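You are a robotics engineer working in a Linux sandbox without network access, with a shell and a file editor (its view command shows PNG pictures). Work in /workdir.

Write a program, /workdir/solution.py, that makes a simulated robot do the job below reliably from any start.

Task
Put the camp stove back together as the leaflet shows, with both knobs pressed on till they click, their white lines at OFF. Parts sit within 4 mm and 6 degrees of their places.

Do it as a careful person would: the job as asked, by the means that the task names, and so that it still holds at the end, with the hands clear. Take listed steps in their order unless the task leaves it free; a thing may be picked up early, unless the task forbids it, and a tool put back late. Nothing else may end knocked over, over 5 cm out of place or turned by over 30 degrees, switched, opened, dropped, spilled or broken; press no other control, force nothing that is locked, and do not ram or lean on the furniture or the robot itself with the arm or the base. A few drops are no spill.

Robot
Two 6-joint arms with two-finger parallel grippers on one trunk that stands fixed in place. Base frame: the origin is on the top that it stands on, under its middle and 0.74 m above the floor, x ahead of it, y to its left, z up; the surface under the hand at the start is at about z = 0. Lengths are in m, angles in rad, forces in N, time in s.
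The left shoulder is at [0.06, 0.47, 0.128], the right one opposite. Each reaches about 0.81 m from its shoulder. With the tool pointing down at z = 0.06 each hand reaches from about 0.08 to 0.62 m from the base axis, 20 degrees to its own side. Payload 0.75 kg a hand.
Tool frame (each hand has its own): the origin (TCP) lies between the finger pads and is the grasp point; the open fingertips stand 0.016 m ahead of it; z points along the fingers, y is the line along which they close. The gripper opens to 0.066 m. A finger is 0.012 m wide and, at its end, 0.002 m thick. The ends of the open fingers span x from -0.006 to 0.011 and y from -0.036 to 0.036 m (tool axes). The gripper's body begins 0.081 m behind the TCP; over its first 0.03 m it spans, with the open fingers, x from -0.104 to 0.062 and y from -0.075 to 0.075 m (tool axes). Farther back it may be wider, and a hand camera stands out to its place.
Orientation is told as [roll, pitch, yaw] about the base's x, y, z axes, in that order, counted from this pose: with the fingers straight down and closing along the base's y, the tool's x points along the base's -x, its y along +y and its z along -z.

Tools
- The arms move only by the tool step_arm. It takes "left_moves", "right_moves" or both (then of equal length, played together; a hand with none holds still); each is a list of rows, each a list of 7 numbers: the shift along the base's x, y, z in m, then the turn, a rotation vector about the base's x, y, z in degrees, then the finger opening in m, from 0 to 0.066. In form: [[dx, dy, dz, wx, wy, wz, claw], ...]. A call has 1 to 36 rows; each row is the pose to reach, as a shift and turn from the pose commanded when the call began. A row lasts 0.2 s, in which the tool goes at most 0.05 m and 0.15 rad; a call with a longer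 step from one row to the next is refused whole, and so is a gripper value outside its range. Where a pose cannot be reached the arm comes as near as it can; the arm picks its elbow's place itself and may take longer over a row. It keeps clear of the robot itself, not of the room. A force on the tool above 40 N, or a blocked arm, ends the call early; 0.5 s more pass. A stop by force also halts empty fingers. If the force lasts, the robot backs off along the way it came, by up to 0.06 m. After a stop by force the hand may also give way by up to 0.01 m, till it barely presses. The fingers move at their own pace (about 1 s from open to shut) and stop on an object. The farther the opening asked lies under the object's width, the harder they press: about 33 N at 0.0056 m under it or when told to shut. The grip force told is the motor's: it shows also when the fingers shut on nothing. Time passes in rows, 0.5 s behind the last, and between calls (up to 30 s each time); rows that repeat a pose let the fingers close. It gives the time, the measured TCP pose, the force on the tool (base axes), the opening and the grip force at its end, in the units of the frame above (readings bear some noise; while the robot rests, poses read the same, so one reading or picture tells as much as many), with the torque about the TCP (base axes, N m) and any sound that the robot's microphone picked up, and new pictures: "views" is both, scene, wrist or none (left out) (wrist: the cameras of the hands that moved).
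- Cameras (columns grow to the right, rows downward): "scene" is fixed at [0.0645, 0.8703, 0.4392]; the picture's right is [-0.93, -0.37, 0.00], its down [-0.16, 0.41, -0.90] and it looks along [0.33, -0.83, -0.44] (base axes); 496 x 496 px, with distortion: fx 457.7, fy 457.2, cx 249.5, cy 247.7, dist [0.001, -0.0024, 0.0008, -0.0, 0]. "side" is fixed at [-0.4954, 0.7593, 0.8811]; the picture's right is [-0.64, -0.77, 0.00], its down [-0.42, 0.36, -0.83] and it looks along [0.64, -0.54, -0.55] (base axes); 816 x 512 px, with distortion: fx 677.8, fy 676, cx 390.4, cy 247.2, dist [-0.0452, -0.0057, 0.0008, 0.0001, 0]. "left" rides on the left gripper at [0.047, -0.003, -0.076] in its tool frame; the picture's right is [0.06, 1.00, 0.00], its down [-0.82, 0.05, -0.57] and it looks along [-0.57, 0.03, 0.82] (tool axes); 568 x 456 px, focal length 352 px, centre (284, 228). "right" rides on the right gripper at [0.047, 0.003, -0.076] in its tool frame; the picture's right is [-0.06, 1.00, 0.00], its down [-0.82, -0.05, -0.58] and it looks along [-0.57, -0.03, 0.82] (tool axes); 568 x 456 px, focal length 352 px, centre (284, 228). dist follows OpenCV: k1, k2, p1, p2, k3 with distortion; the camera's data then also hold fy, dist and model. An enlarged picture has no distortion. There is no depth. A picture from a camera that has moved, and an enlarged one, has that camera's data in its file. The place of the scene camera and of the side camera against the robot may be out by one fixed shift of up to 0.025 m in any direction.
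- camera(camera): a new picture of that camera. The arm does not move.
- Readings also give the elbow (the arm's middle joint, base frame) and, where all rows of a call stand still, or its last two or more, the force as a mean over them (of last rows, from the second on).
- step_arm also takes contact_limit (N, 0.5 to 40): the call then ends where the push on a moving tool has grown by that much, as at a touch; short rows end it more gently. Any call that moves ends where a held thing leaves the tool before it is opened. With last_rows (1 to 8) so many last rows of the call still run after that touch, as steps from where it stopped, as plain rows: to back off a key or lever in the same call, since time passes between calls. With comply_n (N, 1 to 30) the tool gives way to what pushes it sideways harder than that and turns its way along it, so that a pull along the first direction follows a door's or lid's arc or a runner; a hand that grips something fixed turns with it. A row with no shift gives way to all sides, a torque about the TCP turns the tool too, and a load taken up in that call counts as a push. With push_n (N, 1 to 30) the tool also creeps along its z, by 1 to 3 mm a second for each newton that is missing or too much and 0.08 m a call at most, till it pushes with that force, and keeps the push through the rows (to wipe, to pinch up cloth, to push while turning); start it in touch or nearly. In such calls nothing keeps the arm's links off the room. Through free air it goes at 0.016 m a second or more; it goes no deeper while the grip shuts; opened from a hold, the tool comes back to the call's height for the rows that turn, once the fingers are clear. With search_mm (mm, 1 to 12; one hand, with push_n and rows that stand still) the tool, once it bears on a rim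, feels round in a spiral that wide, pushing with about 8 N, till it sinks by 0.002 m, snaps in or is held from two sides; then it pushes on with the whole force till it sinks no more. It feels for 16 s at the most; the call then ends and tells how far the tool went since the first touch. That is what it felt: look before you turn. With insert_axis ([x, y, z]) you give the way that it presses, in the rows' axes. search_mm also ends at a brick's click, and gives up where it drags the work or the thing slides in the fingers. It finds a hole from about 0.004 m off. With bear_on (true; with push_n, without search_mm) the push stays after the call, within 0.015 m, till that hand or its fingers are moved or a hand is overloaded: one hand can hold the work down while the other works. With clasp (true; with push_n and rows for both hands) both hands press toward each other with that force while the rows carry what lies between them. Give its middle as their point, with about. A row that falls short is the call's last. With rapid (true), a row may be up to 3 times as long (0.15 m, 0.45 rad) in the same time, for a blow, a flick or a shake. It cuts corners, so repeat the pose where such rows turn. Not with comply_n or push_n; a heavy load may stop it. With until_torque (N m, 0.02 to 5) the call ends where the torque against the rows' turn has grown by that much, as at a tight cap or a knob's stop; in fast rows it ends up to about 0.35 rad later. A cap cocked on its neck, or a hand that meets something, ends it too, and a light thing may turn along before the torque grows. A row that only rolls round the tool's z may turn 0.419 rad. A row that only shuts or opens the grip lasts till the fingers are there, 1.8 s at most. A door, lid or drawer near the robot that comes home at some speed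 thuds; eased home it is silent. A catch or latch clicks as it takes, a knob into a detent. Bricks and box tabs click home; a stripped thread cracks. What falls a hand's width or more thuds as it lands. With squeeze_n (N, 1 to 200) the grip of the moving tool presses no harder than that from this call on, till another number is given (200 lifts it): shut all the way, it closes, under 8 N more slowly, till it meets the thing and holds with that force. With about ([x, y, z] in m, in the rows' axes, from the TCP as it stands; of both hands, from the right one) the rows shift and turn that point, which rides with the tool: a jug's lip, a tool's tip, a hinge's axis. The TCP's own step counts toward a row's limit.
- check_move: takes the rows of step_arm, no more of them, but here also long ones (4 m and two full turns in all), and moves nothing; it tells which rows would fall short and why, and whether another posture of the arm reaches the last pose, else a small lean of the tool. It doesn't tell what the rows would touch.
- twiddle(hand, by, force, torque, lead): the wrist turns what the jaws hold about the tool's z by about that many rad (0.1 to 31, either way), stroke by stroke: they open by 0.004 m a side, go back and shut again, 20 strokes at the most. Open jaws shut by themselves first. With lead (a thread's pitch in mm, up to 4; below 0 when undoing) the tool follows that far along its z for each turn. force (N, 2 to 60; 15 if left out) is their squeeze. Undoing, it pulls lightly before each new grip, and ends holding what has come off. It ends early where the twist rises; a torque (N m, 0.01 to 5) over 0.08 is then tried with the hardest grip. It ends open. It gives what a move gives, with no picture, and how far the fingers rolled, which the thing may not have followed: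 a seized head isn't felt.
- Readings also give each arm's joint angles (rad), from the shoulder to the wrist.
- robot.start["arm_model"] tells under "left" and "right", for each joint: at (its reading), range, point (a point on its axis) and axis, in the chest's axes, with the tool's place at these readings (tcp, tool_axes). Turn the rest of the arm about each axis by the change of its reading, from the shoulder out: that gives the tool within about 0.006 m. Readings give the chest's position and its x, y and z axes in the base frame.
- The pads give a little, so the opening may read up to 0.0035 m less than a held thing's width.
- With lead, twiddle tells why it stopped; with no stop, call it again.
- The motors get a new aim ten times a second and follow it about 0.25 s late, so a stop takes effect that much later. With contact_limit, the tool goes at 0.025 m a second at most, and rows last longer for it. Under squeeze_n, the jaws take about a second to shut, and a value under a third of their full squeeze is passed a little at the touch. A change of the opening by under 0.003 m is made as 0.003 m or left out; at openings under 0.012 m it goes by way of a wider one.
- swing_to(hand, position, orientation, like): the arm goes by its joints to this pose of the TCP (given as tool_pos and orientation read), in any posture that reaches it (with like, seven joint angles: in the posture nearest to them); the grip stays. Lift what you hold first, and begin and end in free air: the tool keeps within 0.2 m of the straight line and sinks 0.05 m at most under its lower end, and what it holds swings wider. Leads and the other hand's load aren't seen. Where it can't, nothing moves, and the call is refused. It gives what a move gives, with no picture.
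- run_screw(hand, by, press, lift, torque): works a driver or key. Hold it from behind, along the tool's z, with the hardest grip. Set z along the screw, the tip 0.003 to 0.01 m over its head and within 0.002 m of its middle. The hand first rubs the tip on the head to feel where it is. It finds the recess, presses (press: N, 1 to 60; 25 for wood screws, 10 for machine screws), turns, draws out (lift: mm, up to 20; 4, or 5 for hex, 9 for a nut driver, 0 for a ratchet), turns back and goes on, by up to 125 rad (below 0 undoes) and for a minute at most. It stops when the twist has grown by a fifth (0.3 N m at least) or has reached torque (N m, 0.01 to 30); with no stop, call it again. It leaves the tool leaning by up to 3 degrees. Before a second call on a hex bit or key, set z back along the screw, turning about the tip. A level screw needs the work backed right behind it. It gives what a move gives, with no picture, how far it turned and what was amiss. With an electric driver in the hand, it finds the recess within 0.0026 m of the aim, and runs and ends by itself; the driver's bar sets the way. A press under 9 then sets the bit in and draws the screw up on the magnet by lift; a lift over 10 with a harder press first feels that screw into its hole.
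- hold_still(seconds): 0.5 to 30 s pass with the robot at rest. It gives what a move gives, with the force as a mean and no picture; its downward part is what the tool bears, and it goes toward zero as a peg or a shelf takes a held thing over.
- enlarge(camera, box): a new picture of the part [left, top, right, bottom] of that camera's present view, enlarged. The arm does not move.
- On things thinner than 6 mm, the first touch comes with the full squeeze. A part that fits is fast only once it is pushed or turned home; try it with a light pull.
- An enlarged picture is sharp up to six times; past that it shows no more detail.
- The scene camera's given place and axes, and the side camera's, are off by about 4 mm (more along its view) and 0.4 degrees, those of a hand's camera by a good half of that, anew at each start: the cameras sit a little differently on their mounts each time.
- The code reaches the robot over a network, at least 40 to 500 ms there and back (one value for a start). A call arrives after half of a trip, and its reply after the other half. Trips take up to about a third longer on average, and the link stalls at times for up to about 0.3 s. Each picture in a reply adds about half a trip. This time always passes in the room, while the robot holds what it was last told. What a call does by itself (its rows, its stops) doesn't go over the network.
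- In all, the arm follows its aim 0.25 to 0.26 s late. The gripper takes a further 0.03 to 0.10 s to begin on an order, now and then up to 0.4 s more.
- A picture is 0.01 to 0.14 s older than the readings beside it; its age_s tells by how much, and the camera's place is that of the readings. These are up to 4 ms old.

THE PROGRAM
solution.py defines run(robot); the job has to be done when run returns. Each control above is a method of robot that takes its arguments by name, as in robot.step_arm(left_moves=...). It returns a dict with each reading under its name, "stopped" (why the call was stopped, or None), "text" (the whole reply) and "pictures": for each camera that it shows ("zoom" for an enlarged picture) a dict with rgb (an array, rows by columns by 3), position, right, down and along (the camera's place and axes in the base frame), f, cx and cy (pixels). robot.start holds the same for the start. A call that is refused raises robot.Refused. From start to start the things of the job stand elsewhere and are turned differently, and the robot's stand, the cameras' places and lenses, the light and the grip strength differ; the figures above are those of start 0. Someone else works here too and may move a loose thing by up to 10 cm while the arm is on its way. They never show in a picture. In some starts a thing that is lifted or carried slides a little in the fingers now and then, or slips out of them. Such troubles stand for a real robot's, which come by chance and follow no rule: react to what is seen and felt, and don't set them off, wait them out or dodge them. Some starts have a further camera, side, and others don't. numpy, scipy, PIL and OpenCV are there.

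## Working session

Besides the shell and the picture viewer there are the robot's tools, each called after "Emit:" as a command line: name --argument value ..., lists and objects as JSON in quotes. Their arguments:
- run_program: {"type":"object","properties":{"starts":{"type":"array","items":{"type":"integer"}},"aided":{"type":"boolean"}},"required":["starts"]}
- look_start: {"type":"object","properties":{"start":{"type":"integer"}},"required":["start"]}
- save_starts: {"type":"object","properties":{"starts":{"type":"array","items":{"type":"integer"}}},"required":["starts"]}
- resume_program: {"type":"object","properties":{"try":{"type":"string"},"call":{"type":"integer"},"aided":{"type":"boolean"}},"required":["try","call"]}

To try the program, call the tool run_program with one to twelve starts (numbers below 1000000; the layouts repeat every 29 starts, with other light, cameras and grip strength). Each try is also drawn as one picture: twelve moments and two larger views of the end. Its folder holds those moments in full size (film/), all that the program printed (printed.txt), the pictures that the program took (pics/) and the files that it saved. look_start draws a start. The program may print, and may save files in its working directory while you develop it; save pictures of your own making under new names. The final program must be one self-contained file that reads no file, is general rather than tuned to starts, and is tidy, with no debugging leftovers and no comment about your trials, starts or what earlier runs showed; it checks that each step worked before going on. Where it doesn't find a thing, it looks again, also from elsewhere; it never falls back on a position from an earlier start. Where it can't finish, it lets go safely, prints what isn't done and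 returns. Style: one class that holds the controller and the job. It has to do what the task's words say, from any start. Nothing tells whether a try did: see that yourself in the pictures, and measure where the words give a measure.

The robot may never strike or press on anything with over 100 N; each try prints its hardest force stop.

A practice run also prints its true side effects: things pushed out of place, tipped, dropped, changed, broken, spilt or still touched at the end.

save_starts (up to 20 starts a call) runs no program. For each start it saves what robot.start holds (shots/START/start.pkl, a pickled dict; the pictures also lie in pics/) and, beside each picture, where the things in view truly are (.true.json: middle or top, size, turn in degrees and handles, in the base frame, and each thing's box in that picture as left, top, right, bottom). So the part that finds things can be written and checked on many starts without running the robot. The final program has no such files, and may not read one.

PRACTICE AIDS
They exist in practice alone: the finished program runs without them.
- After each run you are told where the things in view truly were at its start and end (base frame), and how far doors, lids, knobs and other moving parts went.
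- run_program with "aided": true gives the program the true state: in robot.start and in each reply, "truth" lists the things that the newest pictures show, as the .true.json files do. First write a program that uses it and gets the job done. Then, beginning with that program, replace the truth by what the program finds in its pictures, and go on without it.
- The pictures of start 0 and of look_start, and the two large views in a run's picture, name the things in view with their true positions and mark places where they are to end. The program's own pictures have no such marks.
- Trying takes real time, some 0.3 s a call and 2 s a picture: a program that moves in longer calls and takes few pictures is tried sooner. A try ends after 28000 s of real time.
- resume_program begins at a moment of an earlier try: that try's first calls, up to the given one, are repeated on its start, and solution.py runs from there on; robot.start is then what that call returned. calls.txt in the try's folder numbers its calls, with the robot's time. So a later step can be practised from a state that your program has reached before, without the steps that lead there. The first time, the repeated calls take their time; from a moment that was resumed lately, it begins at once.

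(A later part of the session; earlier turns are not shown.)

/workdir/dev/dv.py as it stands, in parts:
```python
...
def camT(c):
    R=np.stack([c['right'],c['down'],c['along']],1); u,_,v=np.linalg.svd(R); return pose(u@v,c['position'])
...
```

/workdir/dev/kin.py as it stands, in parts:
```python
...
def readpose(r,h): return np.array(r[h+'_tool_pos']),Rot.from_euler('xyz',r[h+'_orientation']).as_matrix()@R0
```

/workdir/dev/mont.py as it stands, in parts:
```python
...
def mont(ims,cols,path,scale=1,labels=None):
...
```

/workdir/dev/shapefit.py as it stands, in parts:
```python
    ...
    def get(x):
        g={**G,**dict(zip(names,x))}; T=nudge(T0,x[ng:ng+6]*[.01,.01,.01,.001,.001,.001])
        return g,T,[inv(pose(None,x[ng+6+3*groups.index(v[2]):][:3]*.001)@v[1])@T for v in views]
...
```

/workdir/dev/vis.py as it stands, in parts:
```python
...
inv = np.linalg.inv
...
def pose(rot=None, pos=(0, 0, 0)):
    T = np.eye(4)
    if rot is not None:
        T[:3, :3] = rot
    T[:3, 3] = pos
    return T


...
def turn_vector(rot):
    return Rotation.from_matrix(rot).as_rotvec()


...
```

View /tmp/m.png

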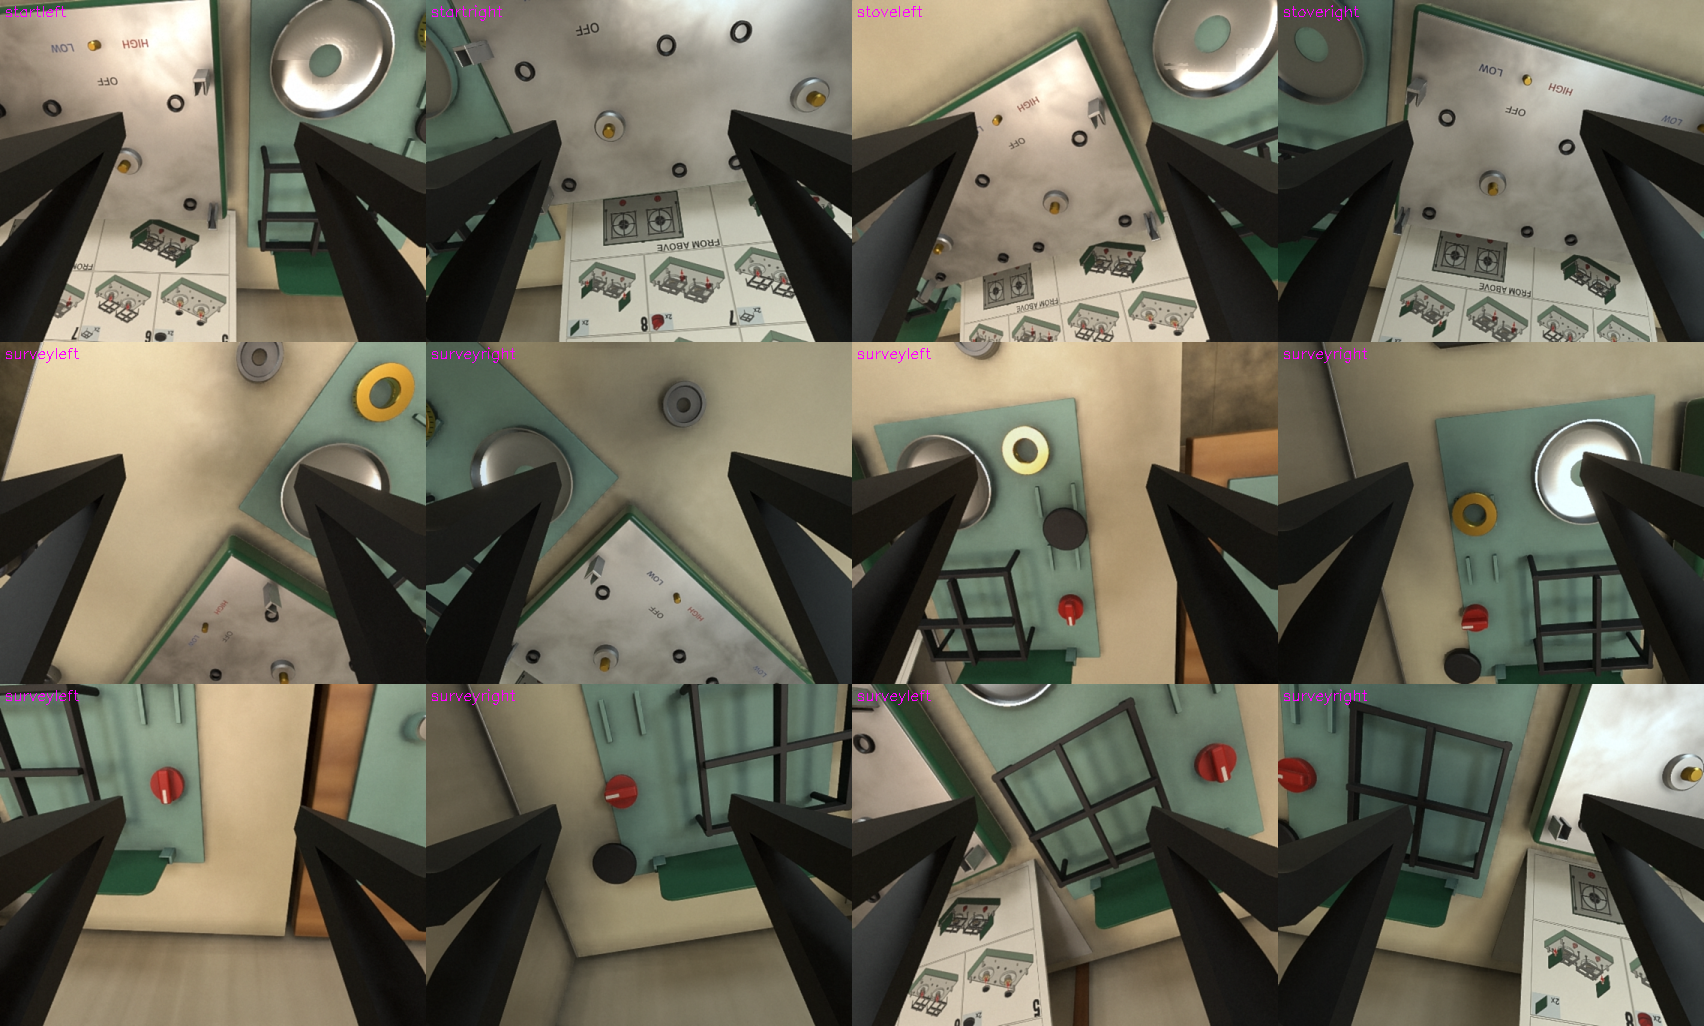

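```bash
cd /workdir; ls runs/008_start2 runs/008_start2/pics; cut -c1-400 runs/008_start2/calls.txt | head; cat runs/008_start2/pics/001_left.json; df -h . | tail -1; du -sh runs/008_start2/*; cat shots/2/pics/000_scene.true.json | head -c 1500; cat runs/008_start2/printed.txt | head -30
```

```text
runs/008_start2:
calls.txt
film
film.png
log.pkl
pics
printed.txt
solution.py

runs/008_start2/pics:
000_left.json
000_left.png
000_right.json
000_right.png
000_scene.json
000_scene.png
000_side.json
000_side.png
001_left.json
001_left.png
001_right.json
001_right.png
002_left.json
002_left.png
002_right.json
002_right.png
003_left.json
003_left.png
003_right.json
003_right.png
005_left.json
005_left.png
005_right.json
005_right.png
006_left.json
006_left.png
006_right.json
006_right.png
1 1.6 s step_arm
2 3.5 s step_arm
3 5.8 s step_arm
4 7.6 s step_arm
5 9.5 s step_arm
{"position": [0.2278, 0.1852, 0.3134], "right": [0.361, 0.9326, 0.0025], "down": [0.7724, -0.3005, 0.5595], "along": [0.5226, -0.2, -0.8288], "f": 352.3, "cx": 284.0, "cy": 228.0, "age_s": 0.014}/dev/vda        252G  2.1G   80G   3% /
4.0K	runs/008_start2/calls.txt
2.3M	runs/008_start2/film
776K	runs/008_start2/film.png
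11M	runs/008_start2/log.pkl
4.9M	runs/008_start2/pics
0	runs/008_start2/printed.txt
4.0K	runs/008_start2/solution.py
{"time_s": 0.0, "things": [{"name": "steel drip ring", "centre": [0.314, 0.281, 0.017], "size": [0.12, 0.12, 0.018], "yaw": -90.0, "tilt": 0, "foot_top_z": [0.008, 0.026], "box": [242, 347, 306, 402]}, {"name": "grey burner base", "centre": [0.159, 0.355, 0.01], "size": [0.048, 0.048, 0.019], "yaw": 100.0, "tilt": 0, "foot_top_z": [0.0, 0.019], "box": [351, 380, 378, 408]}, {"name": "brass flame ring", "centre": [0.284, 0.39, 0.017], "size": [0.054, 0.054, 0.017], "yaw": 25.0, "tilt": 0, "foot_top_z": [0.008, 0.025], "box": [291, 404, 321, 433]}, {"name": "black burner disc", "centre": [0.386, 0.423, 0.017], "size": [0.057, 0.057, 0.015], "yaw": 171.0, "tilt": 5, "foot_top_z": [0.006, 0.027], "box": [237, 432, 270, 462]}, {"name": "black pan support", "centre": [0.484, 0.286, 0.042], "size": [0.14, 0.14, 0.068], "yaw": -90.0, "tilt": 0, "foot_top_z": [0.008, 0.076], "box": [141, 341, 230, 434]}, {"name": "green wind shield", "centre": [0.596, 0.326, 0.056], "size": [0.003, 0.17, 0.095], "yaw": 0.0, "tilt": 0, "foot_top_z": [0.008, 0.103], "box": [116, 358, 130, 461]}, {"name": "steel drip ring", "centre": [0.314, -0.359, 0.017], "size": [0.12, 0.12, 0.018], "yaw": -90.0, "tilt": 0, "foot_top_z": [0.008, 0.026], "box": [191, 166, 237, 196]}, {"name": "grey burner base", "centre": [0.121, -0.284, 0.01], "size": [0.048, 0.048, 0.019], "yaw": 85.0, "tilt": 0, "foot_top_z": [0.0, 0.019], "box": [283, 187, 302, 200]}, {"name": "brass flame ring", "centre": [0.349, -0.494, 0.019], "
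```

```bash
cd /workdir; cat > /tmp/a.py <<'E'
import sys,pickle; sys.path.insert(0,'dev')
from dv import *
np.set_printoptions(precision=4)
for s in (2,4,5,6):
  L=pickle.load(open(f'runs/008_start{s}/log.pkl','rb'))
  for h in('left','right'):
    A=Arm(L[0][1],h)
    for tag,r in L[:3]:
        p,R=readpose(r,h); T=pose(R,p); C=inv(T)@camT(r['pictures'][h])
        pf,Rf=A.fk(np.array(r[h+'_joint angles'])[JI])
        print(s,h,tag,C[:3,3]*1000,np.degrees(turn_vector(C[:3,:3])).round(2),r['pictures'][h]['f'],'fk-read',((pf-p)*1000).round(1),np.degrees(turn_vector(Rf@R.T)).round(2))
np.set_printoptions(precision=8); print(r['pictures'][h]['position'],r['pictures'][h]['right'])
print([k for k in L[0][1]])
E
python /tmp/a.py
```

```text
2 left start [ 47.6343  -2.6144 -76.195 ] [-28.03 -26.41  83.56] 352.3 fk-read [ 0.2 -0.2  0.1] [-0.06 -0.06 -0.01]
2 left stove [ 47.812   -2.7546 -76.504 ] [-27.97 -26.39  83.64] 352.3 fk-read [-0.2  0.2  0.1] [ 0.06  0.02 -0.09]
2 left survey [ 47.8111  -3.246  -76.0169] [-28.   -26.5   83.61] 352.3 fk-read [0.  0.  0.6] [-0.09 -0.04 -0.11]
2 right start [ 48.3785   2.2978 -75.2006] [-26.85 -28.52  90.13] 352.3 fk-read [ 0.3 -0.4  0.5] [ 0.03 -0.07 -0.04]
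2 right stove [ 48.3138   3.1288 -75.3367] [-26.85 -28.44  90.26] 352.3 fk-read [-0.1 -0.2 -0.4] [-0.06  0.09 -0.07]
2 right survey [ 47.8381   3.658  -75.1133] [-26.86 -28.43  90.18] 352.3 fk-read [ 0.1  0.  -0.1] [-0.02  0.02 -0.01]
4 left start [ 47.7824  -3.1654 -76.3861] [-28.01 -26.41  83.52] 352.3 fk-read [ 0.2 -0.4 -0. ] [-0.01 -0.04 -0.04]
4 left stove [ 47.638   -3.3244 -76.3338] [-28.03 -26.51  83.52] 352.3 fk-read [-0.2  0.3  0.4] [-0.03 -0.09 -0.05]
4 left survey [ 47.3015  -3.6532 -76.1241] [-28.06 -26.59  83.49] 352.3 fk-read [-0.2  0.1  0.1] [-0.11 -0.12  0.05]
4 right start [ 47.675    1.6385 -75.4043] [-26.86 -28.49  90.15] 352.3 fk-read [0.2 0.2 0.1] [ 0.09 -0.05 -0.03]
4 right stove [ 48.0118   2.0041 -75.4296] [-26.76 -28.44  90.13] 352.3 fk-read [ 0.2 -0.1 -0.7] [-0.14  0.1  -0.  ]
4 right survey [ 48.2053   2.4707 -75.2117] [-26.71 -28.44  90.13] 352.3 fk-read [ 0.5 -0.  -0.2] [-0.1   0.01  0.  ]
5 left start [ 47.6336  -2.8153 -76.0968] [-27.96 -26.44  83.69] 352.3 fk-read [ 0.  -0.2 -0.3] [-0.05 -0.07 -0.07]
5 left stove [ 47.5557  -3.2637 -76.4438] [-28.04 -26.43  83.68] 352.3 fk-read [ 0.2 -0.3  0.2] [-0.05 -0.09  0.03]
5 left survey [ 47.8767  -3.4776 -76.3509] [-27.96 -26.46  83.69] 352.3 fk-read [-0.5  0.4  0.1] [ 0.05 -0.04 -0.03]
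5 right start [ 48.3245   1.6654 -75.4865] [-26.74 -28.43  90.32] 352.3 fk-read [-0.5 -0.3 -0.1] [-0.01  0.07 -0.04]
5 right stove [ 48.2972   2.4781 -75.4369] [-26.81 -28.44  90.27] 352.3 fk-read [ 0.2 -0.2  0.3] [ 0.07 -0.01 -0.07]
5 right survey [ 48.3953   3.1665 -75.1019] [-26.83 -28.4   90.25] 352.3 fk-read [-0.2 -0.1 -0.2] [-0.03 -0.   -0.04]
6 left start [ 47.3866  -2.8674 -76.0985] [-28.14 -26.35  83.67] 352.3 fk-read [ 0.3  0.4 -0.4] [ 0.05 -0.02  0.07]
6 left stove [ 47.7201  -3.3587 -76.2716] [-28.13 -26.34  83.71] 352.3 fk-read [0.1 0.2 0.4] [-0.07 -0.08  0.07]
6 left survey [ 47.2278  -3.4525 -76.2472] [-28.01 -26.33  83.64] 352.3 fk-read [ 0.2  0.2 -0.1] [0.01 0.02 0.14]
6 right start [ 48.5694   1.8979 -74.8863] [-26.95 -28.43  90.28] 352.3 fk-read [ 0.1  0.  -0. ] [ 0.06  0.01 -0.02]
6 right stove [ 49.0944   2.2937 -74.6954] [-27.03 -28.47  90.18] 352.3 fk-read [-0.2  0.4 -0.3] [ 0.05 -0.04  0.12]
6 right survey [ 48.9538   2.7721 -74.5946] [-27.01 -28.53  90.28] 352.3 fk-read [ 0.3 -0.4 -0. ] [-0.03  0.01 -0.16]
[ 0.1765 -0.3004  0.3294] [-0.7762  0.6305  0.0089]
['stopped', 'text', 'time_s', 'left_tool_pos', 'left_orientation', 'left_contact_force', 'left_moment', 'left_gripper_width', 'left_gripper_force', 'left_joint angles', 'left_elbow', 'right_tool_pos', 'right_orientation', 'right_contact_force', 'right_moment', 'right_gripper_width', 'right_gripper_force', 'right_joint angles', 'right_elbow', 'chest position', 'chest axes', 'pictures', 'arm_model']
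```

```bash
cd /workdir; cat > /tmp/a.py <<'E'
import sys,pickle,glob; sys.path.insert(0,'dev')
from dv import *
for f in sorted(glob.glob('runs/00[1-7]_*/log.pkl')):
  L=pickle.load(open(f,'rb'))
  print(f,len(L),sorted({(h,round(r[h+'_gripper_width'],3)) for tag,r in L for h in('left','right') if h in r.get('pictures',{})}))
E
python /tmp/a.py; ls /tmp/*.py
```

```text
runs/005_start0/log.pkl 57 [('left', 0.066), ('right', 0.066)]
runs/006_start0/log.pkl 133 [('left', 0.066), ('right', 0.066)]
runs/006_start1/log.pkl 133 [('left', 0.066), ('right', 0.066)]
runs/007_start0/log.pkl 30 [('left', 0.066), ('right', 0.0), ('right', 0.008), ('right', 0.02), ('right', 0.035), ('right', 0.05), ('right', 0.066)]
/tmp/a.py
/tmp/an.py
/tmp/an2.py
/tmp/ba.py
/tmp/em.py
/tmp/ff.py
/tmp/m.py
/tmp/pf.py
/tmp/po.py
/tmp/tr.py
/tmp/v.py
```

```bash
cd /workdir; cat /tmp/ff.py; cat > /tmp/a.py <<'E'
import sys,pickle,glob; sys.path.insert(0,'dev')
from dv import *
L=pickle.load(open('runs/007_start0/log.pkl','rb'))
ims=[];seen=set();lab=[]
for tag,r in L:
    if 'right' in r.get('pictures',{}):
        w=round(r['right_gripper_width'],3)
        if w not in seen: seen.add(w); ims.append((255*(r['pictures']['right']['rgb']/255.)**.6).astype(np.uint8)); lab.append(w)
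mont(ims,3,'/tmp/m.png',1,lab)
E
python /tmp/a.py
```

```text
import sys; sys.path.insert(0,'/workdir/dev')
from shapefit import *
L7=pickle.load(open('runs/007_start0/log.pkl','rb'))
def fingers(g,w):
    o=[]
    for s in(-1,1):
        o.append(hull([(x,s*(w/2+y),z) for x,y,z in[(g.xa,0,16),(g.xb,0,16),(g.xa,g.t,16),(g.xb,g.t,16),(g.xc,g.g,-30),(g.xd,g.g,-30),(g.xe,g.h,-30),(g.xd,g.h,-30)]],'dark',False))
        o.append(block((g.xf,-10),(s*(w/2+g.y0),s*(w/2+40)),(g.zf,-75),'dark',False))
    return o
G=dict(xa=6,xb=-6,t=1.5,xc=17,xd=-14,g=2,xe=17,h=14,xf=24,y0=7,zf=-42)
V=[]
for i in(3,4,5,6,7,8):
    r=L7[i][1]; pic=mkpic(list(r['pictures'].values())[0],'right',False); tool=pose(*readpose(r,'right')[::-1])
    V.append((pic,nudge(np.eye(4),CAL['right'][1])@inv(tool)@pic.read,r['right_gripper_width']*1000))
print(V[0][1])
def tri(pts):
    A=[];b=[]
    for k,uv,s in pts:
        pic,C,w=V[k]; d=unit(C[:3,:3]@np.r_[(np.array(uv)-pic.centre)/pic.f,1]); o=C[:3,3]-[0,s*w/2000,0]; M=np.eye(3)-np.outer(d,d); A.append(M); b.append(M@o)
    return np.linalg.lstsq(np.vstack(A),np.concatenate(b),rcond=None)[0]*1000
print('A',tri([(0,(161,152),-1),(5,(264,145),-1)]),tri([(0,(407,136),1),(5,(298,142),1)]))
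print('B',tri([(0,(169,183),-1),(5,(269,177),-1)]),tri([(0,(401,169),1),(5,(297,175),1)]))
print('bulge',tri([(4,(94,229),-1),(5,(168,226),-1)]))
names=list(G); x=np.array([G[k] for k in names],float); x0=x.copy(); x=np.r_[x,0,0,0]; x0=x.copy()
for reach in(16,12,8,5,3,2):
    get=lambda x,k:(fingers(Rec(**dict(zip(names,x))),V[k][2]),inv(pose(None,x[-3:]/1000)@V[k][1]))
    M=[match_edges(V[k][0],*get(x,k),reach,.7*MM) for k in range(6)]
    def res(x):
        r=[]
        for k,m in enumerate(M):
            sh,c=get(x,k);P,ac,ol,ow=visible_edges(sh,inv(c)[:3,3],.3*MM); Q=apply(c,P); uv=project(V[k][0],Q)
            al=unit(project(V[k][0],Q+1e-4*np.cross(unit(Q),ac@c[:3,:3].T))-uv); n=np.c_[al[:,1],-al[:,0]]
            _,i=cKDTree(np.c_[uv,P*3000]).query(np.c_[m.uv,m.P*3000]); r.append(((m.target-uv[i])*n[i]).sum(1)*np.sign((n[i]*m.n).sum(1))*np.sqrt(m.weight))
        return np.concatenate(r)
    r0=res(x); Jm=np.stack([(res(x+np.eye(len(x))[k]*.03)-r0)/.03 for k in range(len(x))],1); Jm[abs(Jm)>25]=0; d=0*x; pr=np.r_[np.full(len(names),.3),30,.3,.3]
    for _ in range(6):
        e=r0+Jm@d; w=1/(1+(e/max(reach/3,.7))**2)**2; d=np.linalg.solve(Jm.T@(Jm*w[:,None])+np.diag(pr**2),-Jm.T@(w*r0)-pr**2*(x-x0))
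    x=x+d
print(np.median(abs(e)),dict(zip(names,x.round(2).tolist())),x[-3:])
ims=[]
for k in(0,3,5):
    sh,c=get(x,k); im=(255*(V[k][0].rgb/255.)**.7).astype(np.uint8)
    for u,w in project(V[k][0],apply(c,visible_edges(sh,inv(c)[:3,3],.5*MM)[0])).round().astype(int):
        if 0<=u<568 and 0<=w<456: im[w,u]=(255,0,255)
    ims.append(im)
s=cv2.imread('/tmp/s.png')[...,::-1]
mont(ims+[s[:,:568],s[:,568:1136]],3,'/tmp/a.png')
```

View /tmp/m.png

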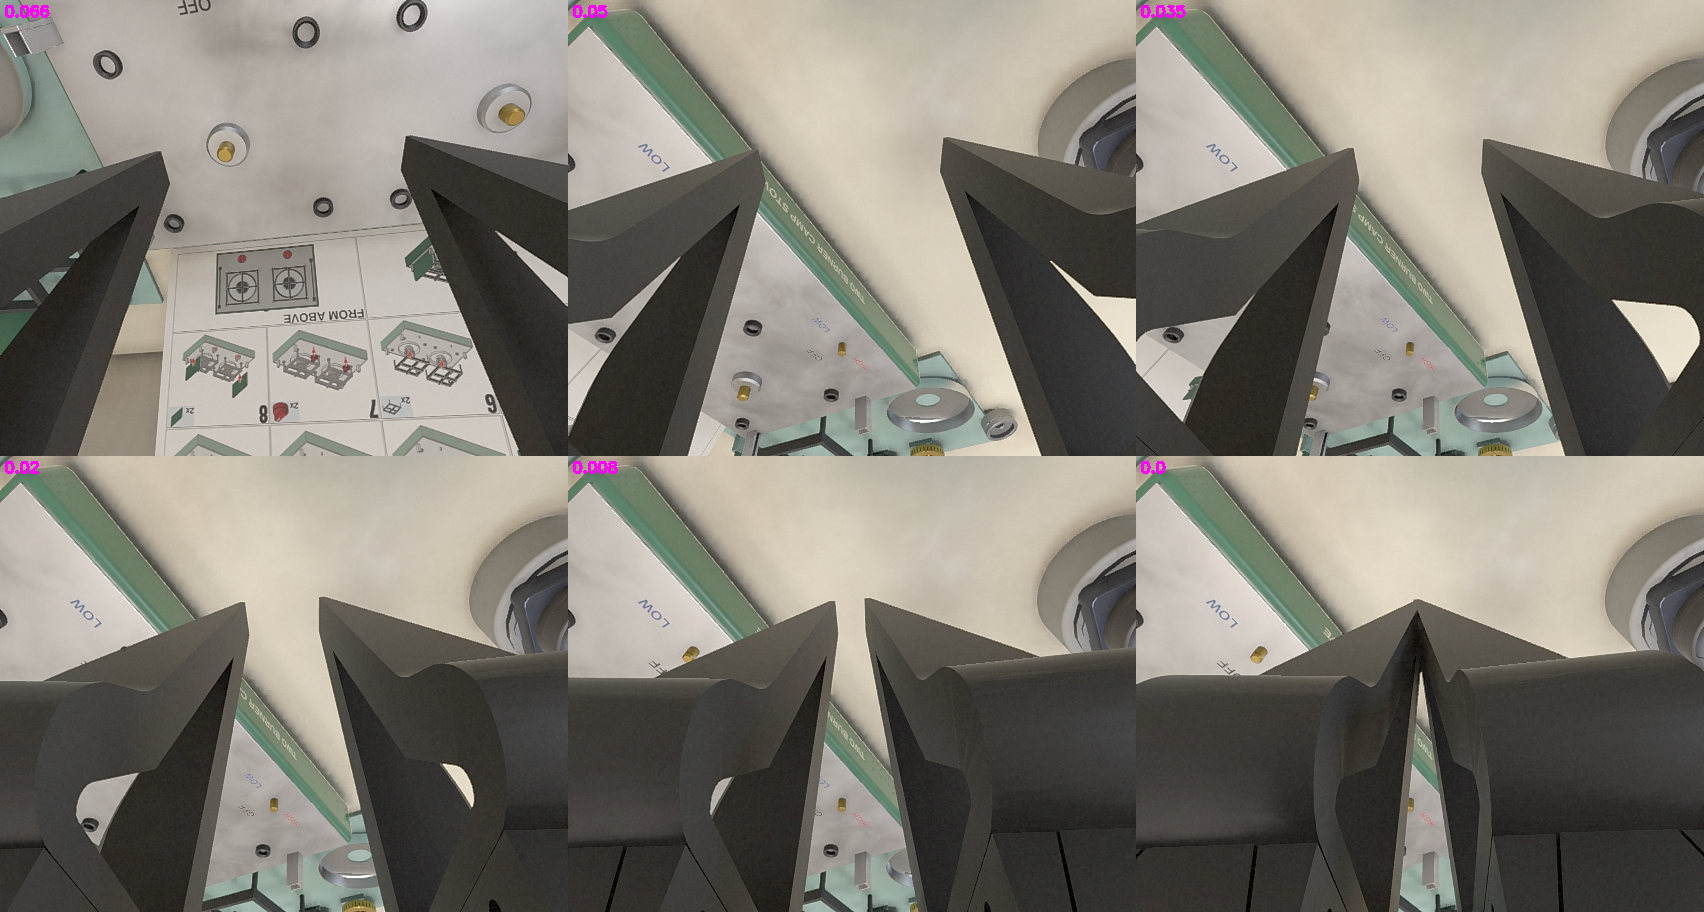

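```bash
mkdir -p /workdir/src; cd /workdir/src; cat > p1.py <<'E'
"""Puts a two-burner camp stove back together, step by step as its leaflet shows.

Each arm serves the burner on its own side. Things are located by fitting their edges in the hand
cameras' pictures, and the same pictures of the stove calibrate each arm's joints as the job goes on.
"""
from types import SimpleNamespace as Rec

import cv2
import numpy as np
from numpy.linalg import inv, norm
from scipy.spatial import ConvexHull
from scipy.spatial.transform import Rotation

MM, DEG = 0.001, np.pi / 180


# ---------------------------------------------------------------- poses

def pose(rot=None, pos=(0, 0, 0)):
    T = np.eye(4)
    if rot is not None:
        T[:3, :3] = rot
    T[:3, 3] = pos
    return T


def turn(vector):
    return cv2.Rodrigues(np.asarray(vector, float))[0]


def turn_vector(rot):
    return Rotation.from_matrix(rot).as_rotvec()


def shift(x=0.0, y=0.0, z=0.0):
    return pose(None, (x, y, z))


def spin(x=0.0, y=0.0, z=0.0):
    return pose(turn((x, y, z)))


def apply(T, points):
    return np.asarray(points) @ T[:3, :3].T + T[:3, 3]


def unit(v):
    return v / np.maximum(norm(v, axis=-1, keepdims=True), 1e-12)


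def nudge(T, x):
    """T moved by x: a turn about its own origin and a shift, both in its own axes."""
    return T @ pose(turn(x[:3]), x[3:])


def gap(A, B):
    """The x for which nudge(A, x) is B."""
    D = inv(A) @ B
    return np.r_[turn_vector(D[:3, :3]), D[:3, 3]]


def tilt(T):
    return np.arccos(np.clip(T[2, 2], -1, 1))


def heading(T):
    return np.arctan2(T[1, 0] - T[0, 1], T[0, 0] + T[1, 1])


DOWN = spin(y=np.pi)


# ---------------------------------------------------------------- solids

def lathe(profile, at=(0, 0), cue=None, inner=True):
    """A solid of revolution about z from its (radius, height) outline in mm.

    cue tells what sets its outline off from the background; with inner, its other edges show as well."""
    profile, at = np.array(profile, float) * MM, np.array([*at, 0.0]) * MM
    around = np.linspace(0, 2 * np.pi, 20, endpoint=False)
    corners = np.array([(r * np.cos(a), r * np.sin(a), z) for r, z in profile for a in around]) + at
    return Rec(profile=profile, at=at, corners=corners, cue=cue, inner=inner)


def hull(corners, cue=None, inner=True):
    """A convex solid from its corners in mm."""
    h = ConvexHull(np.array(corners, float) * MM)
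    creases = [np.intersect1d(h.simplices[i], h.simplices[j]) for i, row in enumerate(h.neighbors) for j in row
               if i < j and h.equations[i, :3] @ h.equations[j, :3] < 0.99]
    return Rec(profile=None, corners=h.points, planes=np.unique(h.equations.round(9), axis=0),
               creases=h.points[np.array(creases)], cue=cue, inner=inner)


def block(xs, ys, zs, cue=None, inner=True):
    return hull([(x, y, z) for x in xs for y in ys for z in zs], cue, inner)


def first_hit(shape, eye, rays):
    """How far along each unit ray from eye a list of solids begins (inf where it is missed)."""
    near = np.full(len(rays), np.inf)
    rays = np.where(abs(rays) < 1e-9, 1e-9, rays)
    for s in shape:
        if s.profile is None:
            rate = s.planes[:, :3] @ rays.T + 1e-12
            t = -(s.planes[:, :3] @ eye + s.planes[:, 3])[:, None] / rate
            enter, leave = np.where(rate < 0, t, -np.inf).max(0), np.where(rate > 0, t, np.inf).min(0)
            near = np.where((enter < leave) & (enter > 0), np.minimum(near, enter), near)
            continue
        o = eye - s.at
        r, z = s.profile.T[..., None]
        mid = np.array([0, 0, (z.min() + z.max()) / 2]) - o
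        k = np.flatnonzero(mid @ mid - (rays @ mid) ** 2 < r.max() ** 2 + np.ptp(z) ** 2 / 4)
        d, dr = rays[k], r[1:] - r[:-1]
        t0, t1 = (z[:-1] - o[2]) / d[:, 2], (z[1:] - z[:-1]) / d[:, 2]
        dd, od = (d[:, :2] ** 2).sum(1), d[:, :2] @ o[:2]
        qa = dd * t1 ** 2 - dr ** 2
        qb = t1 * (od + t0 * dd) - r[:-1] * dr
        qc = o[:2] @ o[:2] + 2 * t0 * od + t0 ** 2 * dd - r[:-1] ** 2
        with np.errstate(invalid='ignore', divide='ignore'):
            root = np.sqrt(qb ** 2 - qa * qc)
            for u in ((-qb - root) / qa, (-qb + root) / qa):
                t = t0 + u * t1
                near[k] = np.minimum(near[k], np.where((u >= 0) & (u <= 1) & (t > 0), t, np.inf).min(0))
    return near


def segment(a, b, step):
    """Points and tangents along a straight edge."""
    n = max(1, int(norm(b - a) / step))
    return np.c_[a + (np.arange(n)[:, None] + 0.5) / n * (b - a), np.tile(unit(b - a), (n, 1))]


def sharp_edges(s, step):
    """Points and tangents along the sharp edges of a solid."""
    known = vars(s).setdefault('edges', {})
    if step not in known:
        if s.profile is None:
            known[step] = np.vstack([segment(a, b, step) for a, b in s.creases])
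        else:
            known[step] = np.array([(*(s.at + (r * np.cos(a), r * np.sin(a), z)), -np.sin(a), np.cos(a), 0)
                                    for r, z in np.unique(s.profile[s.profile[:, 0] > 0], axis=0)
                                    for a in np.arange(0, 2 * np.pi, min(step / r, 0.4))])
    return known[step]


def flanks(s, eye, step):
    """Points and tangents along the lines where a round solid curves out of sight from eye."""
    lines = []
    if s.profile is not None:
        o = eye - s.at
        for (r0, z0), (r1, z1) in zip(s.profile[:-1], s.profile[1:]):
            if abs(z1 - z0) < 2 * MM:
                continue
            c = (r0 + (r1 - r0) * (o[2] - z0) / (z1 - z0)) / max(norm(o[:2]), 1e-9)
            for a in np.arctan2(o[1], o[0]) + np.arccos(c) * np.array([-1, 1]) if abs(c) < 1 else ():
                way = np.array([np.cos(a), np.sin(a), 0])
                lines.append(segment(s.at + r0 * way + (0, 0, z0), s.at + r1 * way + (0, 0, z1), step))
    return lines


def visible_edges(pic, shape, T, step):
    """The edge points that show in a picture of a shape whose pose in the camera's frame is T."""
    eye = inv(T)[:3, 3]
    lines = [(i, line) for i, s in enumerate(shape) if s.cue for line in [sharp_edges(s, step), *flanks(s, eye, step)]]
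    edges = np.vstack([line for _, line in lines])
    owner = np.concatenate([np.full(len(line), i) for i, line in lines])
    free = unhidden(pic, apply(T, edges[:, :3]))
    P, tangent, owner = edges[free, :3], edges[free, 3:], owner[free]
    across = unit(np.cross(P - eye, tangent))
    beside = np.vstack([P + 0.05 * MM * across, P - 0.05 * MM * across]) - eye
    a, b = first_hit(shape, eye, unit(beside)).reshape(2, -1) - norm(P - eye, axis=1)
    outline = np.maximum(a, b) > 1.5 * MM
    k = (abs(np.minimum(a, b)) < 1.2 * MM) & (outline | np.array([s.inner for s in shape])[owner])
    across *= np.where(a > b, 1, -1)[:, None]
    return Rec(P=P[k], tangent=tangent[k], across=across[k], outline=outline[k], owner=owner[k])


# ---------------------------------------------------------------- fitting shapes to pictures

def project(pic, points):
    """Pixels of points given in the camera's frame."""
    return points[..., :2] / np.maximum(points[..., 2:], 1e-3) * pic.f + pic.centre


def on_level(pic, cam, pixels, height):
    """Where the lines of sight through pixels meet a level plane."""
    rays = np.c_[(pixels - pic.centre) / pic.f, np.ones(len(pixels))] @ cam[:3, :3].T
    return cam[:3, 3] + rays * (height - cam[2, 3]) / np.minimum(rays[:, 2:], -0.05)


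def unhidden(pic, points):
    """Which of the points, given in the camera's frame, fall on a usable part of the picture."""
    u, v = np.clip(project(pic, points), 0, np.array(pic.hidden.shape[::-1]) - 1).round().astype(int).T
    return (pic.hidden[v, u] == 0) & (points[:, 2] > 0.02)


def covered(pic, things, margin=3):
    """The picture with the outlines of things, each a shape and its camera-frame pose, marked as hidden."""
    mask = np.zeros_like(pic.hidden)
    for shape, T in things:
        for s in shape:
            points = apply(T, s.corners)
            points = points[points[:, 2] > 5 * MM]
            if len(points) > 2:
                cv2.fillConvexPoly(mask, cv2.convexHull(project(pic, points).round().astype(np.int32)), 1)
    return Rec(**{**vars(pic), 'hidden': pic.hidden | cv2.dilate(mask, np.ones((2 * margin + 1,) * 2))})


CUES = {'dark': (-1 / 3, -1 / 3, -1 / 3), 'brass': (0.6, 0.6, -1.2), 'red': (1, -0.5, -0.5),
        'green': (-1.4, 0.6, 0), 'white': (0, 0.5, 0.5)}


def match_edges(pic, shape, T, reach, step):
    """For each visible edge point of a shape, the best edge in the picture within reach pixels, with a weight."""
    e = visible_edges(pic, shape, T, step)
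    if not len(e.P):
        return None
    uv = project(pic, apply(T, e.P))
    along = unit(project(pic, apply(T, e.P + 1e-4 * e.tangent)) - uv)
    e.normal = np.c_[along[:, 1], -along[:, 0]]
    e.normal *= np.sign(((project(pic, apply(T, e.P + 1e-4 * e.across)) - uv) * e.normal).sum(1))[:, None]
    s = np.arange(-reach - 1.5, reach + 1.6, 0.5)
    grid = uv[:, None] + s[:, None] * e.normal[:, None]
    strip = sum(cv2.remap(pic.smooth, (grid + k * along[:, None]).astype(np.float32), None, cv2.INTER_LINEAR,
                          borderMode=cv2.BORDER_REPLICATE) for k in (-1, 0, 1)) / 3
    fall = strip[:, :-4] - strip[:, 4:]
    strength = np.sqrt(np.einsum('ijk,ijk->ij', fall, fall) / 3)
    cues = np.array([solid.cue or '' for solid in shape])[e.owner]
    for cue in CUES.keys() & set(cues):
        k = e.outline & (cues == cue)
        strength[k] = fall[k] @ np.array(CUES[cue], np.float32)
    strength /= strip.mean((1, 2))[:, None] + 15
    a, b, c, s = strength[:, :-2], strength[:, 1:-1], strength[:, 2:], s[3:-3]
    merit = np.where((b >= a) & (b > c) & (b > 0), np.sqrt(abs(b)) * np.exp(-0.5 * (s / reach) ** 2), 0)
    best = np.arange(len(b)), merit.argmax(1)
    a, b, c, found = a[best], b[best], c[best], merit[best] > 0
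    e.weight = np.clip((b - 0.02) / 0.12, 0, 1) * found
    e.target = uv + (found * (s[best[1]] + 0.25 * (a - c) / np.minimum(a - 2 * b + c, -1e-6)))[:, None] * e.normal
    return e


def fit_shape(views, shape, T, doubt, reaches=(10, 6, 3, 2), expected=None, step=1.5 * MM):
    """Refines the pose T of a shape on the edges in views, a list of (picture, camera pose).

    doubt is the covariance of the expected pose (T, if none is given), in the terms of nudge. The result tells
    which share of the shape's outline (support) and how many edge points in all (count) were found again."""
    expected, trust = T if expected is None else expected, inv(doubt)
    fit = Rec(T=T, doubt=doubt, support=0.0, count=0.0, total=0, edges=[])
    for reach in reaches:
        found = [(pic, inv(cam), match_edges(pic, shape, inv(cam) @ fit.T, reach, step)) for pic, cam in views]
        fit.edges = [entry for entry in found if entry[2]]
        if not fit.edges:
            return fit
        for scale in (reach / 2, reach / 3, max(reach / 5, 0.5)):
            H, g = trust, -trust @ gap(expected, fit.T)
            for pic, world, e in fit.edges:
                C = world @ fit.T
                Q = apply(C, e.P)
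                e.error = ((e.target - project(pic, Q)) * e.normal).sum(1)
                pull = np.c_[e.normal, -(e.normal * Q[:, :2]).sum(1) / Q[:, 2]] * (pic.f / Q[:, 2:]) @ C[:3, :3]
                J = np.c_[np.cross(e.P, pull), pull]
                w = e.weight / (1 + (e.error / scale) ** 2) ** 2
                H, g = H + J.T @ (J * w[:, None]), g + J.T @ (w * e.error)
            fit.T = nudge(fit.T, np.linalg.solve(H, g))
    good = np.concatenate([e.weight * (abs(e.error) < 1.0) for _, _, e in fit.edges])
    outline = np.concatenate([e.outline for _, _, e in fit.edges])
    fit.doubt, fit.count, fit.total = inv(H), good.sum(), len(good)
    fit.support = good[outline].sum() / max(outline.sum(), 1)
    return fit


def spread(turns, shifts):
    """A covariance for nudge from standard deviations in degrees and mm."""
    return np.diag(np.r_[np.ones(3) * turns * DEG, np.ones(3) * shifts * MM] ** 2)

E
cat /tmp/em.py | head -60
```

```text
import sys; sys.path.insert(0,'/workdir/dev')
from dv import *
from scipy.optimize import least_squares
for run in('006_start0','006_start1'):
  st,D=pickle.load(open(f'/tmp/{run}.pkl','rb'))
  for h in('right','left'):
    A=Arm(st,h); d=[x for x in D if x[0]==h]
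    Q=np.array([A.ik(x[2][:3,3],x[2][:3,:3],np.array(x[1][h+'_joint angles'])[JI]) for x in d])
    sg=np.sign(np.diff(Q,axis=0,prepend=Q[:1]))
    def grav(q):
        p,R,Jm,ax,pt=A.fk(q,True)
        ms=[(1,(pt[1]+pt[2])/2,.8),(2,(pt[2]+pt[3])/2,.8),(3,(pt[3]+pt[4])/2,.3),(4,(pt[4]+pt[5])/2,.3),(5,p-R[:,2]*.1-R[:,0]*.02,.7)]
        return np.array([sum(np.cross(c-pt[j],[0,0,-9.81*m])@ax[j] for k,c,m in ms if k>=j) for j in range(6)])
    G=np.array([grav(q) for q in Q])
    for mode in('off','off+grav','off+grav+back','off+grav+gsign','all'):
        def res(x,v=False):
            r=[];E=[]
            for k,xx in enumerate(d):
                q=Q[k]+x[:6]+('grav' in mode or mode=='all')*x[12:18]*G[k]+('back' in mode or mode=='all')*x[18:24]*sg[k]+('gsign' in mode or mode=='all')*x[27:33]*np.tanh(G[k]/.05)
                p,R=A.fk(q); T=nudge(pose(R,p+x[24:27]),x[6:12])
                e=gap(xx[3],T); C=xx[4]+np.diag([.001]*3+[.0002]*3)**2
                r.append(np.linalg.solve(np.linalg.cholesky(C),e)); E.append(np.r_[np.degrees(T[:3,:3]@e[:3]),T[:3,:3]@e[3:]*1000])
            if v: return np.array(E)
            return np.r_[np.concatenate(r),x[:6]/.05,x[6:9]/.005,x[9:12]/.002,x[12:18]/.03,x[18:24]/.01,x[24:27]/.003,x[27:33]/.01]
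        s=least_squares(res,np.zeros(33),x_scale=.01); x=s.x
        print(run,h,mode,'chi %.2f'%np.sqrt(np.mean(s.fun**2)),'rms',res(x,True).std(0))
        if mode in('off+grav','all'): print('     off',np.degrees(x[:6]),'cam',np.degrees(x[6:9]),x[9:12]*1000,'base',x[24:27]*1000,'\n     grav',x[12:18]*1000,'back',x[18:24]*1000,'gs',x[27:33]*1000)
```

```bash
cd /workdir; cat > /tmp/ff2.py <<'E'
import sys,pickle; sys.path.insert(0,'dev'); sys.path.insert(0,'src')
from p1 import *; from mont import mont
np.set_printoptions(suppress=True,linewidth=200,precision=2)
def tool(r,h): return pose(Rotation.from_euler('xyz',r[h+'_orientation']).as_matrix(),r[h+'_tool_pos'])@DOWN
def camT(c):
    R=np.stack([c['right'],c['down'],c['along']],1); u,_,v=np.linalg.svd(R); return pose(u@v,c['position'])
def mk(c):
    hid=np.ones(c['rgb'].shape[:2],np.uint8); hid[4:-4,4:-4]=0
    return Rec(rgb=c['rgb'],smooth=cv2.GaussianBlur(c['rgb'].astype(np.float32),(0,0),.7),f=c['f'],centre=np.array([c['cx']-.5,c['cy']-.5]),hidden=hid)
B=[(7.1,0,16),(-2.6,0,16),(7.1,2.5,16),(-2.6,2.5,16),(21.3,6.7,-50),(-26,6.7,-50),(24.3,20.7,-50),(-26,20.7,-50)]
def fingers(w): return [hull([(x,s*(w/2+y),z) for x,y,z in B],'dark',False) for s in(1,-1)]
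ims=[];out={'left':[],'right':[]}
for s in range(40):
    r=pickle.load(open(f'shots/{s}/start.pkl','rb'))
    for h in('left','right'):
        pic=mk(r['pictures'][h]); M=inv(tool(r,h))@camT(r['pictures'][h])
        F=fingers(r[h+'_gripper_width']*1000)
        f=fit_shape([(pic,M)],F,np.eye(4),spread(.3,5),reaches=(30,20,12,6,3,2),step=.7*MM)
        C=inv(f.T)@M
        out[h].append(np.r_[M[:3,3]*1000,C[:3,3]*1000,np.degrees(turn_vector(f.T[:3,:3])),f.support,pic.f])
        if s in(1,3,8):
            im=(255*(pic.rgb/255.)**.6).astype(np.uint8); e=f.edges[0][2]
            for (u,v),er,w in zip(project(pic,apply(inv(M)@f.T,e.P)).round().astype(int),e.error,e.weight): cv2.circle(im,(int(u),int(v)),1,(0,255,0) if abs(er)<1 and w>.3 else (255,0,255),-1)
            ims.append(im)
for h in out:
    a=np.array(out[h]); print(a[:10]); print(a.mean(0),a.std(0),a[:,9].min())
mont(ims,3,'/tmp/m.png')
E
python /tmp/ff2.py
```

```text
[[ 47.04  -2.17 -76.29  50.71  -1.59 -81.47   0.12   0.61   0.1    0.87 352.3 ]
 [ 47.09  -3.26 -76.22  47.43  -1.55 -74.42   0.53   0.39   0.14   0.9  352.3 ]
 [ 47.63  -2.61 -76.2   48.38  -2.9  -75.48   0.36   0.64   0.07   0.97 352.3 ]
 [ 47.09  -1.79 -76.39  48.55  -3.71 -74.27   0.16   0.6    0.5    0.93 352.3 ]
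 [ 47.78  -3.17 -76.39  48.72  -3.86 -77.99   0.4    0.87   0.27   0.93 352.3 ]
 [ 47.63  -2.82 -76.1   44.7   -3.02 -73.27   0.2    0.66   0.32   0.93 352.3 ]
 [ 47.39  -2.87 -76.1   45.2   -2.88 -70.33  -0.02   0.52   0.     0.84 352.3 ]
 [ 46.93  -3.42 -76.11  49.15  -2.16 -78.48   0.1    0.44   0.24   0.93 352.3 ]
 [ 46.83  -2.39 -76.18  47.02  -2.72 -70.81   0.22   0.51   0.21   0.9  352.3 ]
 [ 46.79  -3.66 -76.23  50.16  -3.44 -78.47   0.28   0.54   0.23   0.87 352.3 ]]
[ 46.98  -2.75 -76.19  47.24  -3.   -74.99   0.19   0.5    0.16   0.91 352.3 ] [0.51 0.43 0.16 1.84 1.13 2.68 0.16 0.15 0.15 0.03 0.  ] 0.8388898142401674
[[ 47.57   4.04 -75.22  44.54   3.2  -74.14  -0.08   0.71  -0.31   0.93 352.3 ]
 [ 45.87   1.84 -75.29  46.02   1.82 -73.54  -0.     0.52  -0.27   0.96 352.3 ]
 [ 48.38   2.3  -75.2   48.17   1.27 -77.03  -0.01   0.49  -0.2    0.98 352.3 ]
 [ 47.66   3.86 -75.32  45.55   2.5  -72.52  -0.21   0.83  -0.49   0.95 352.3 ]
 [ 47.67   1.64 -75.4   47.85   0.6  -78.01  -0.25   0.79   0.08   0.96 352.3 ]
 [ 48.32   1.67 -75.49  45.95  -0.17 -73.31  -0.33   0.77   0.13   0.85 352.3 ]
 [ 48.57   1.9  -74.89  48.37   3.02 -81.56  -0.22   0.59  -0.23   0.87 352.3 ]
 [ 46.18   2.11 -75.51  48.89   3.01 -81.43  -0.06   0.68  -0.31   0.83 352.3 ]
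 [ 46.77   4.04 -75.23  47.78   2.53 -75.97  -0.18   0.65  -0.15   0.93 352.3 ]
 [ 45.9    1.97 -75.54  45.97   5.19 -75.49  -0.44   0.57  -0.24   0.98 352.3 ]]
[ 46.98   2.99 -75.4   47.03   2.97 -75.56  -0.16   0.58  -0.18   0.94 352.3 ] [0.96 0.88 0.15 1.74 1.23 2.94 0.14 0.14 0.17 0.04 0.  ] 0.8345036861136091
```

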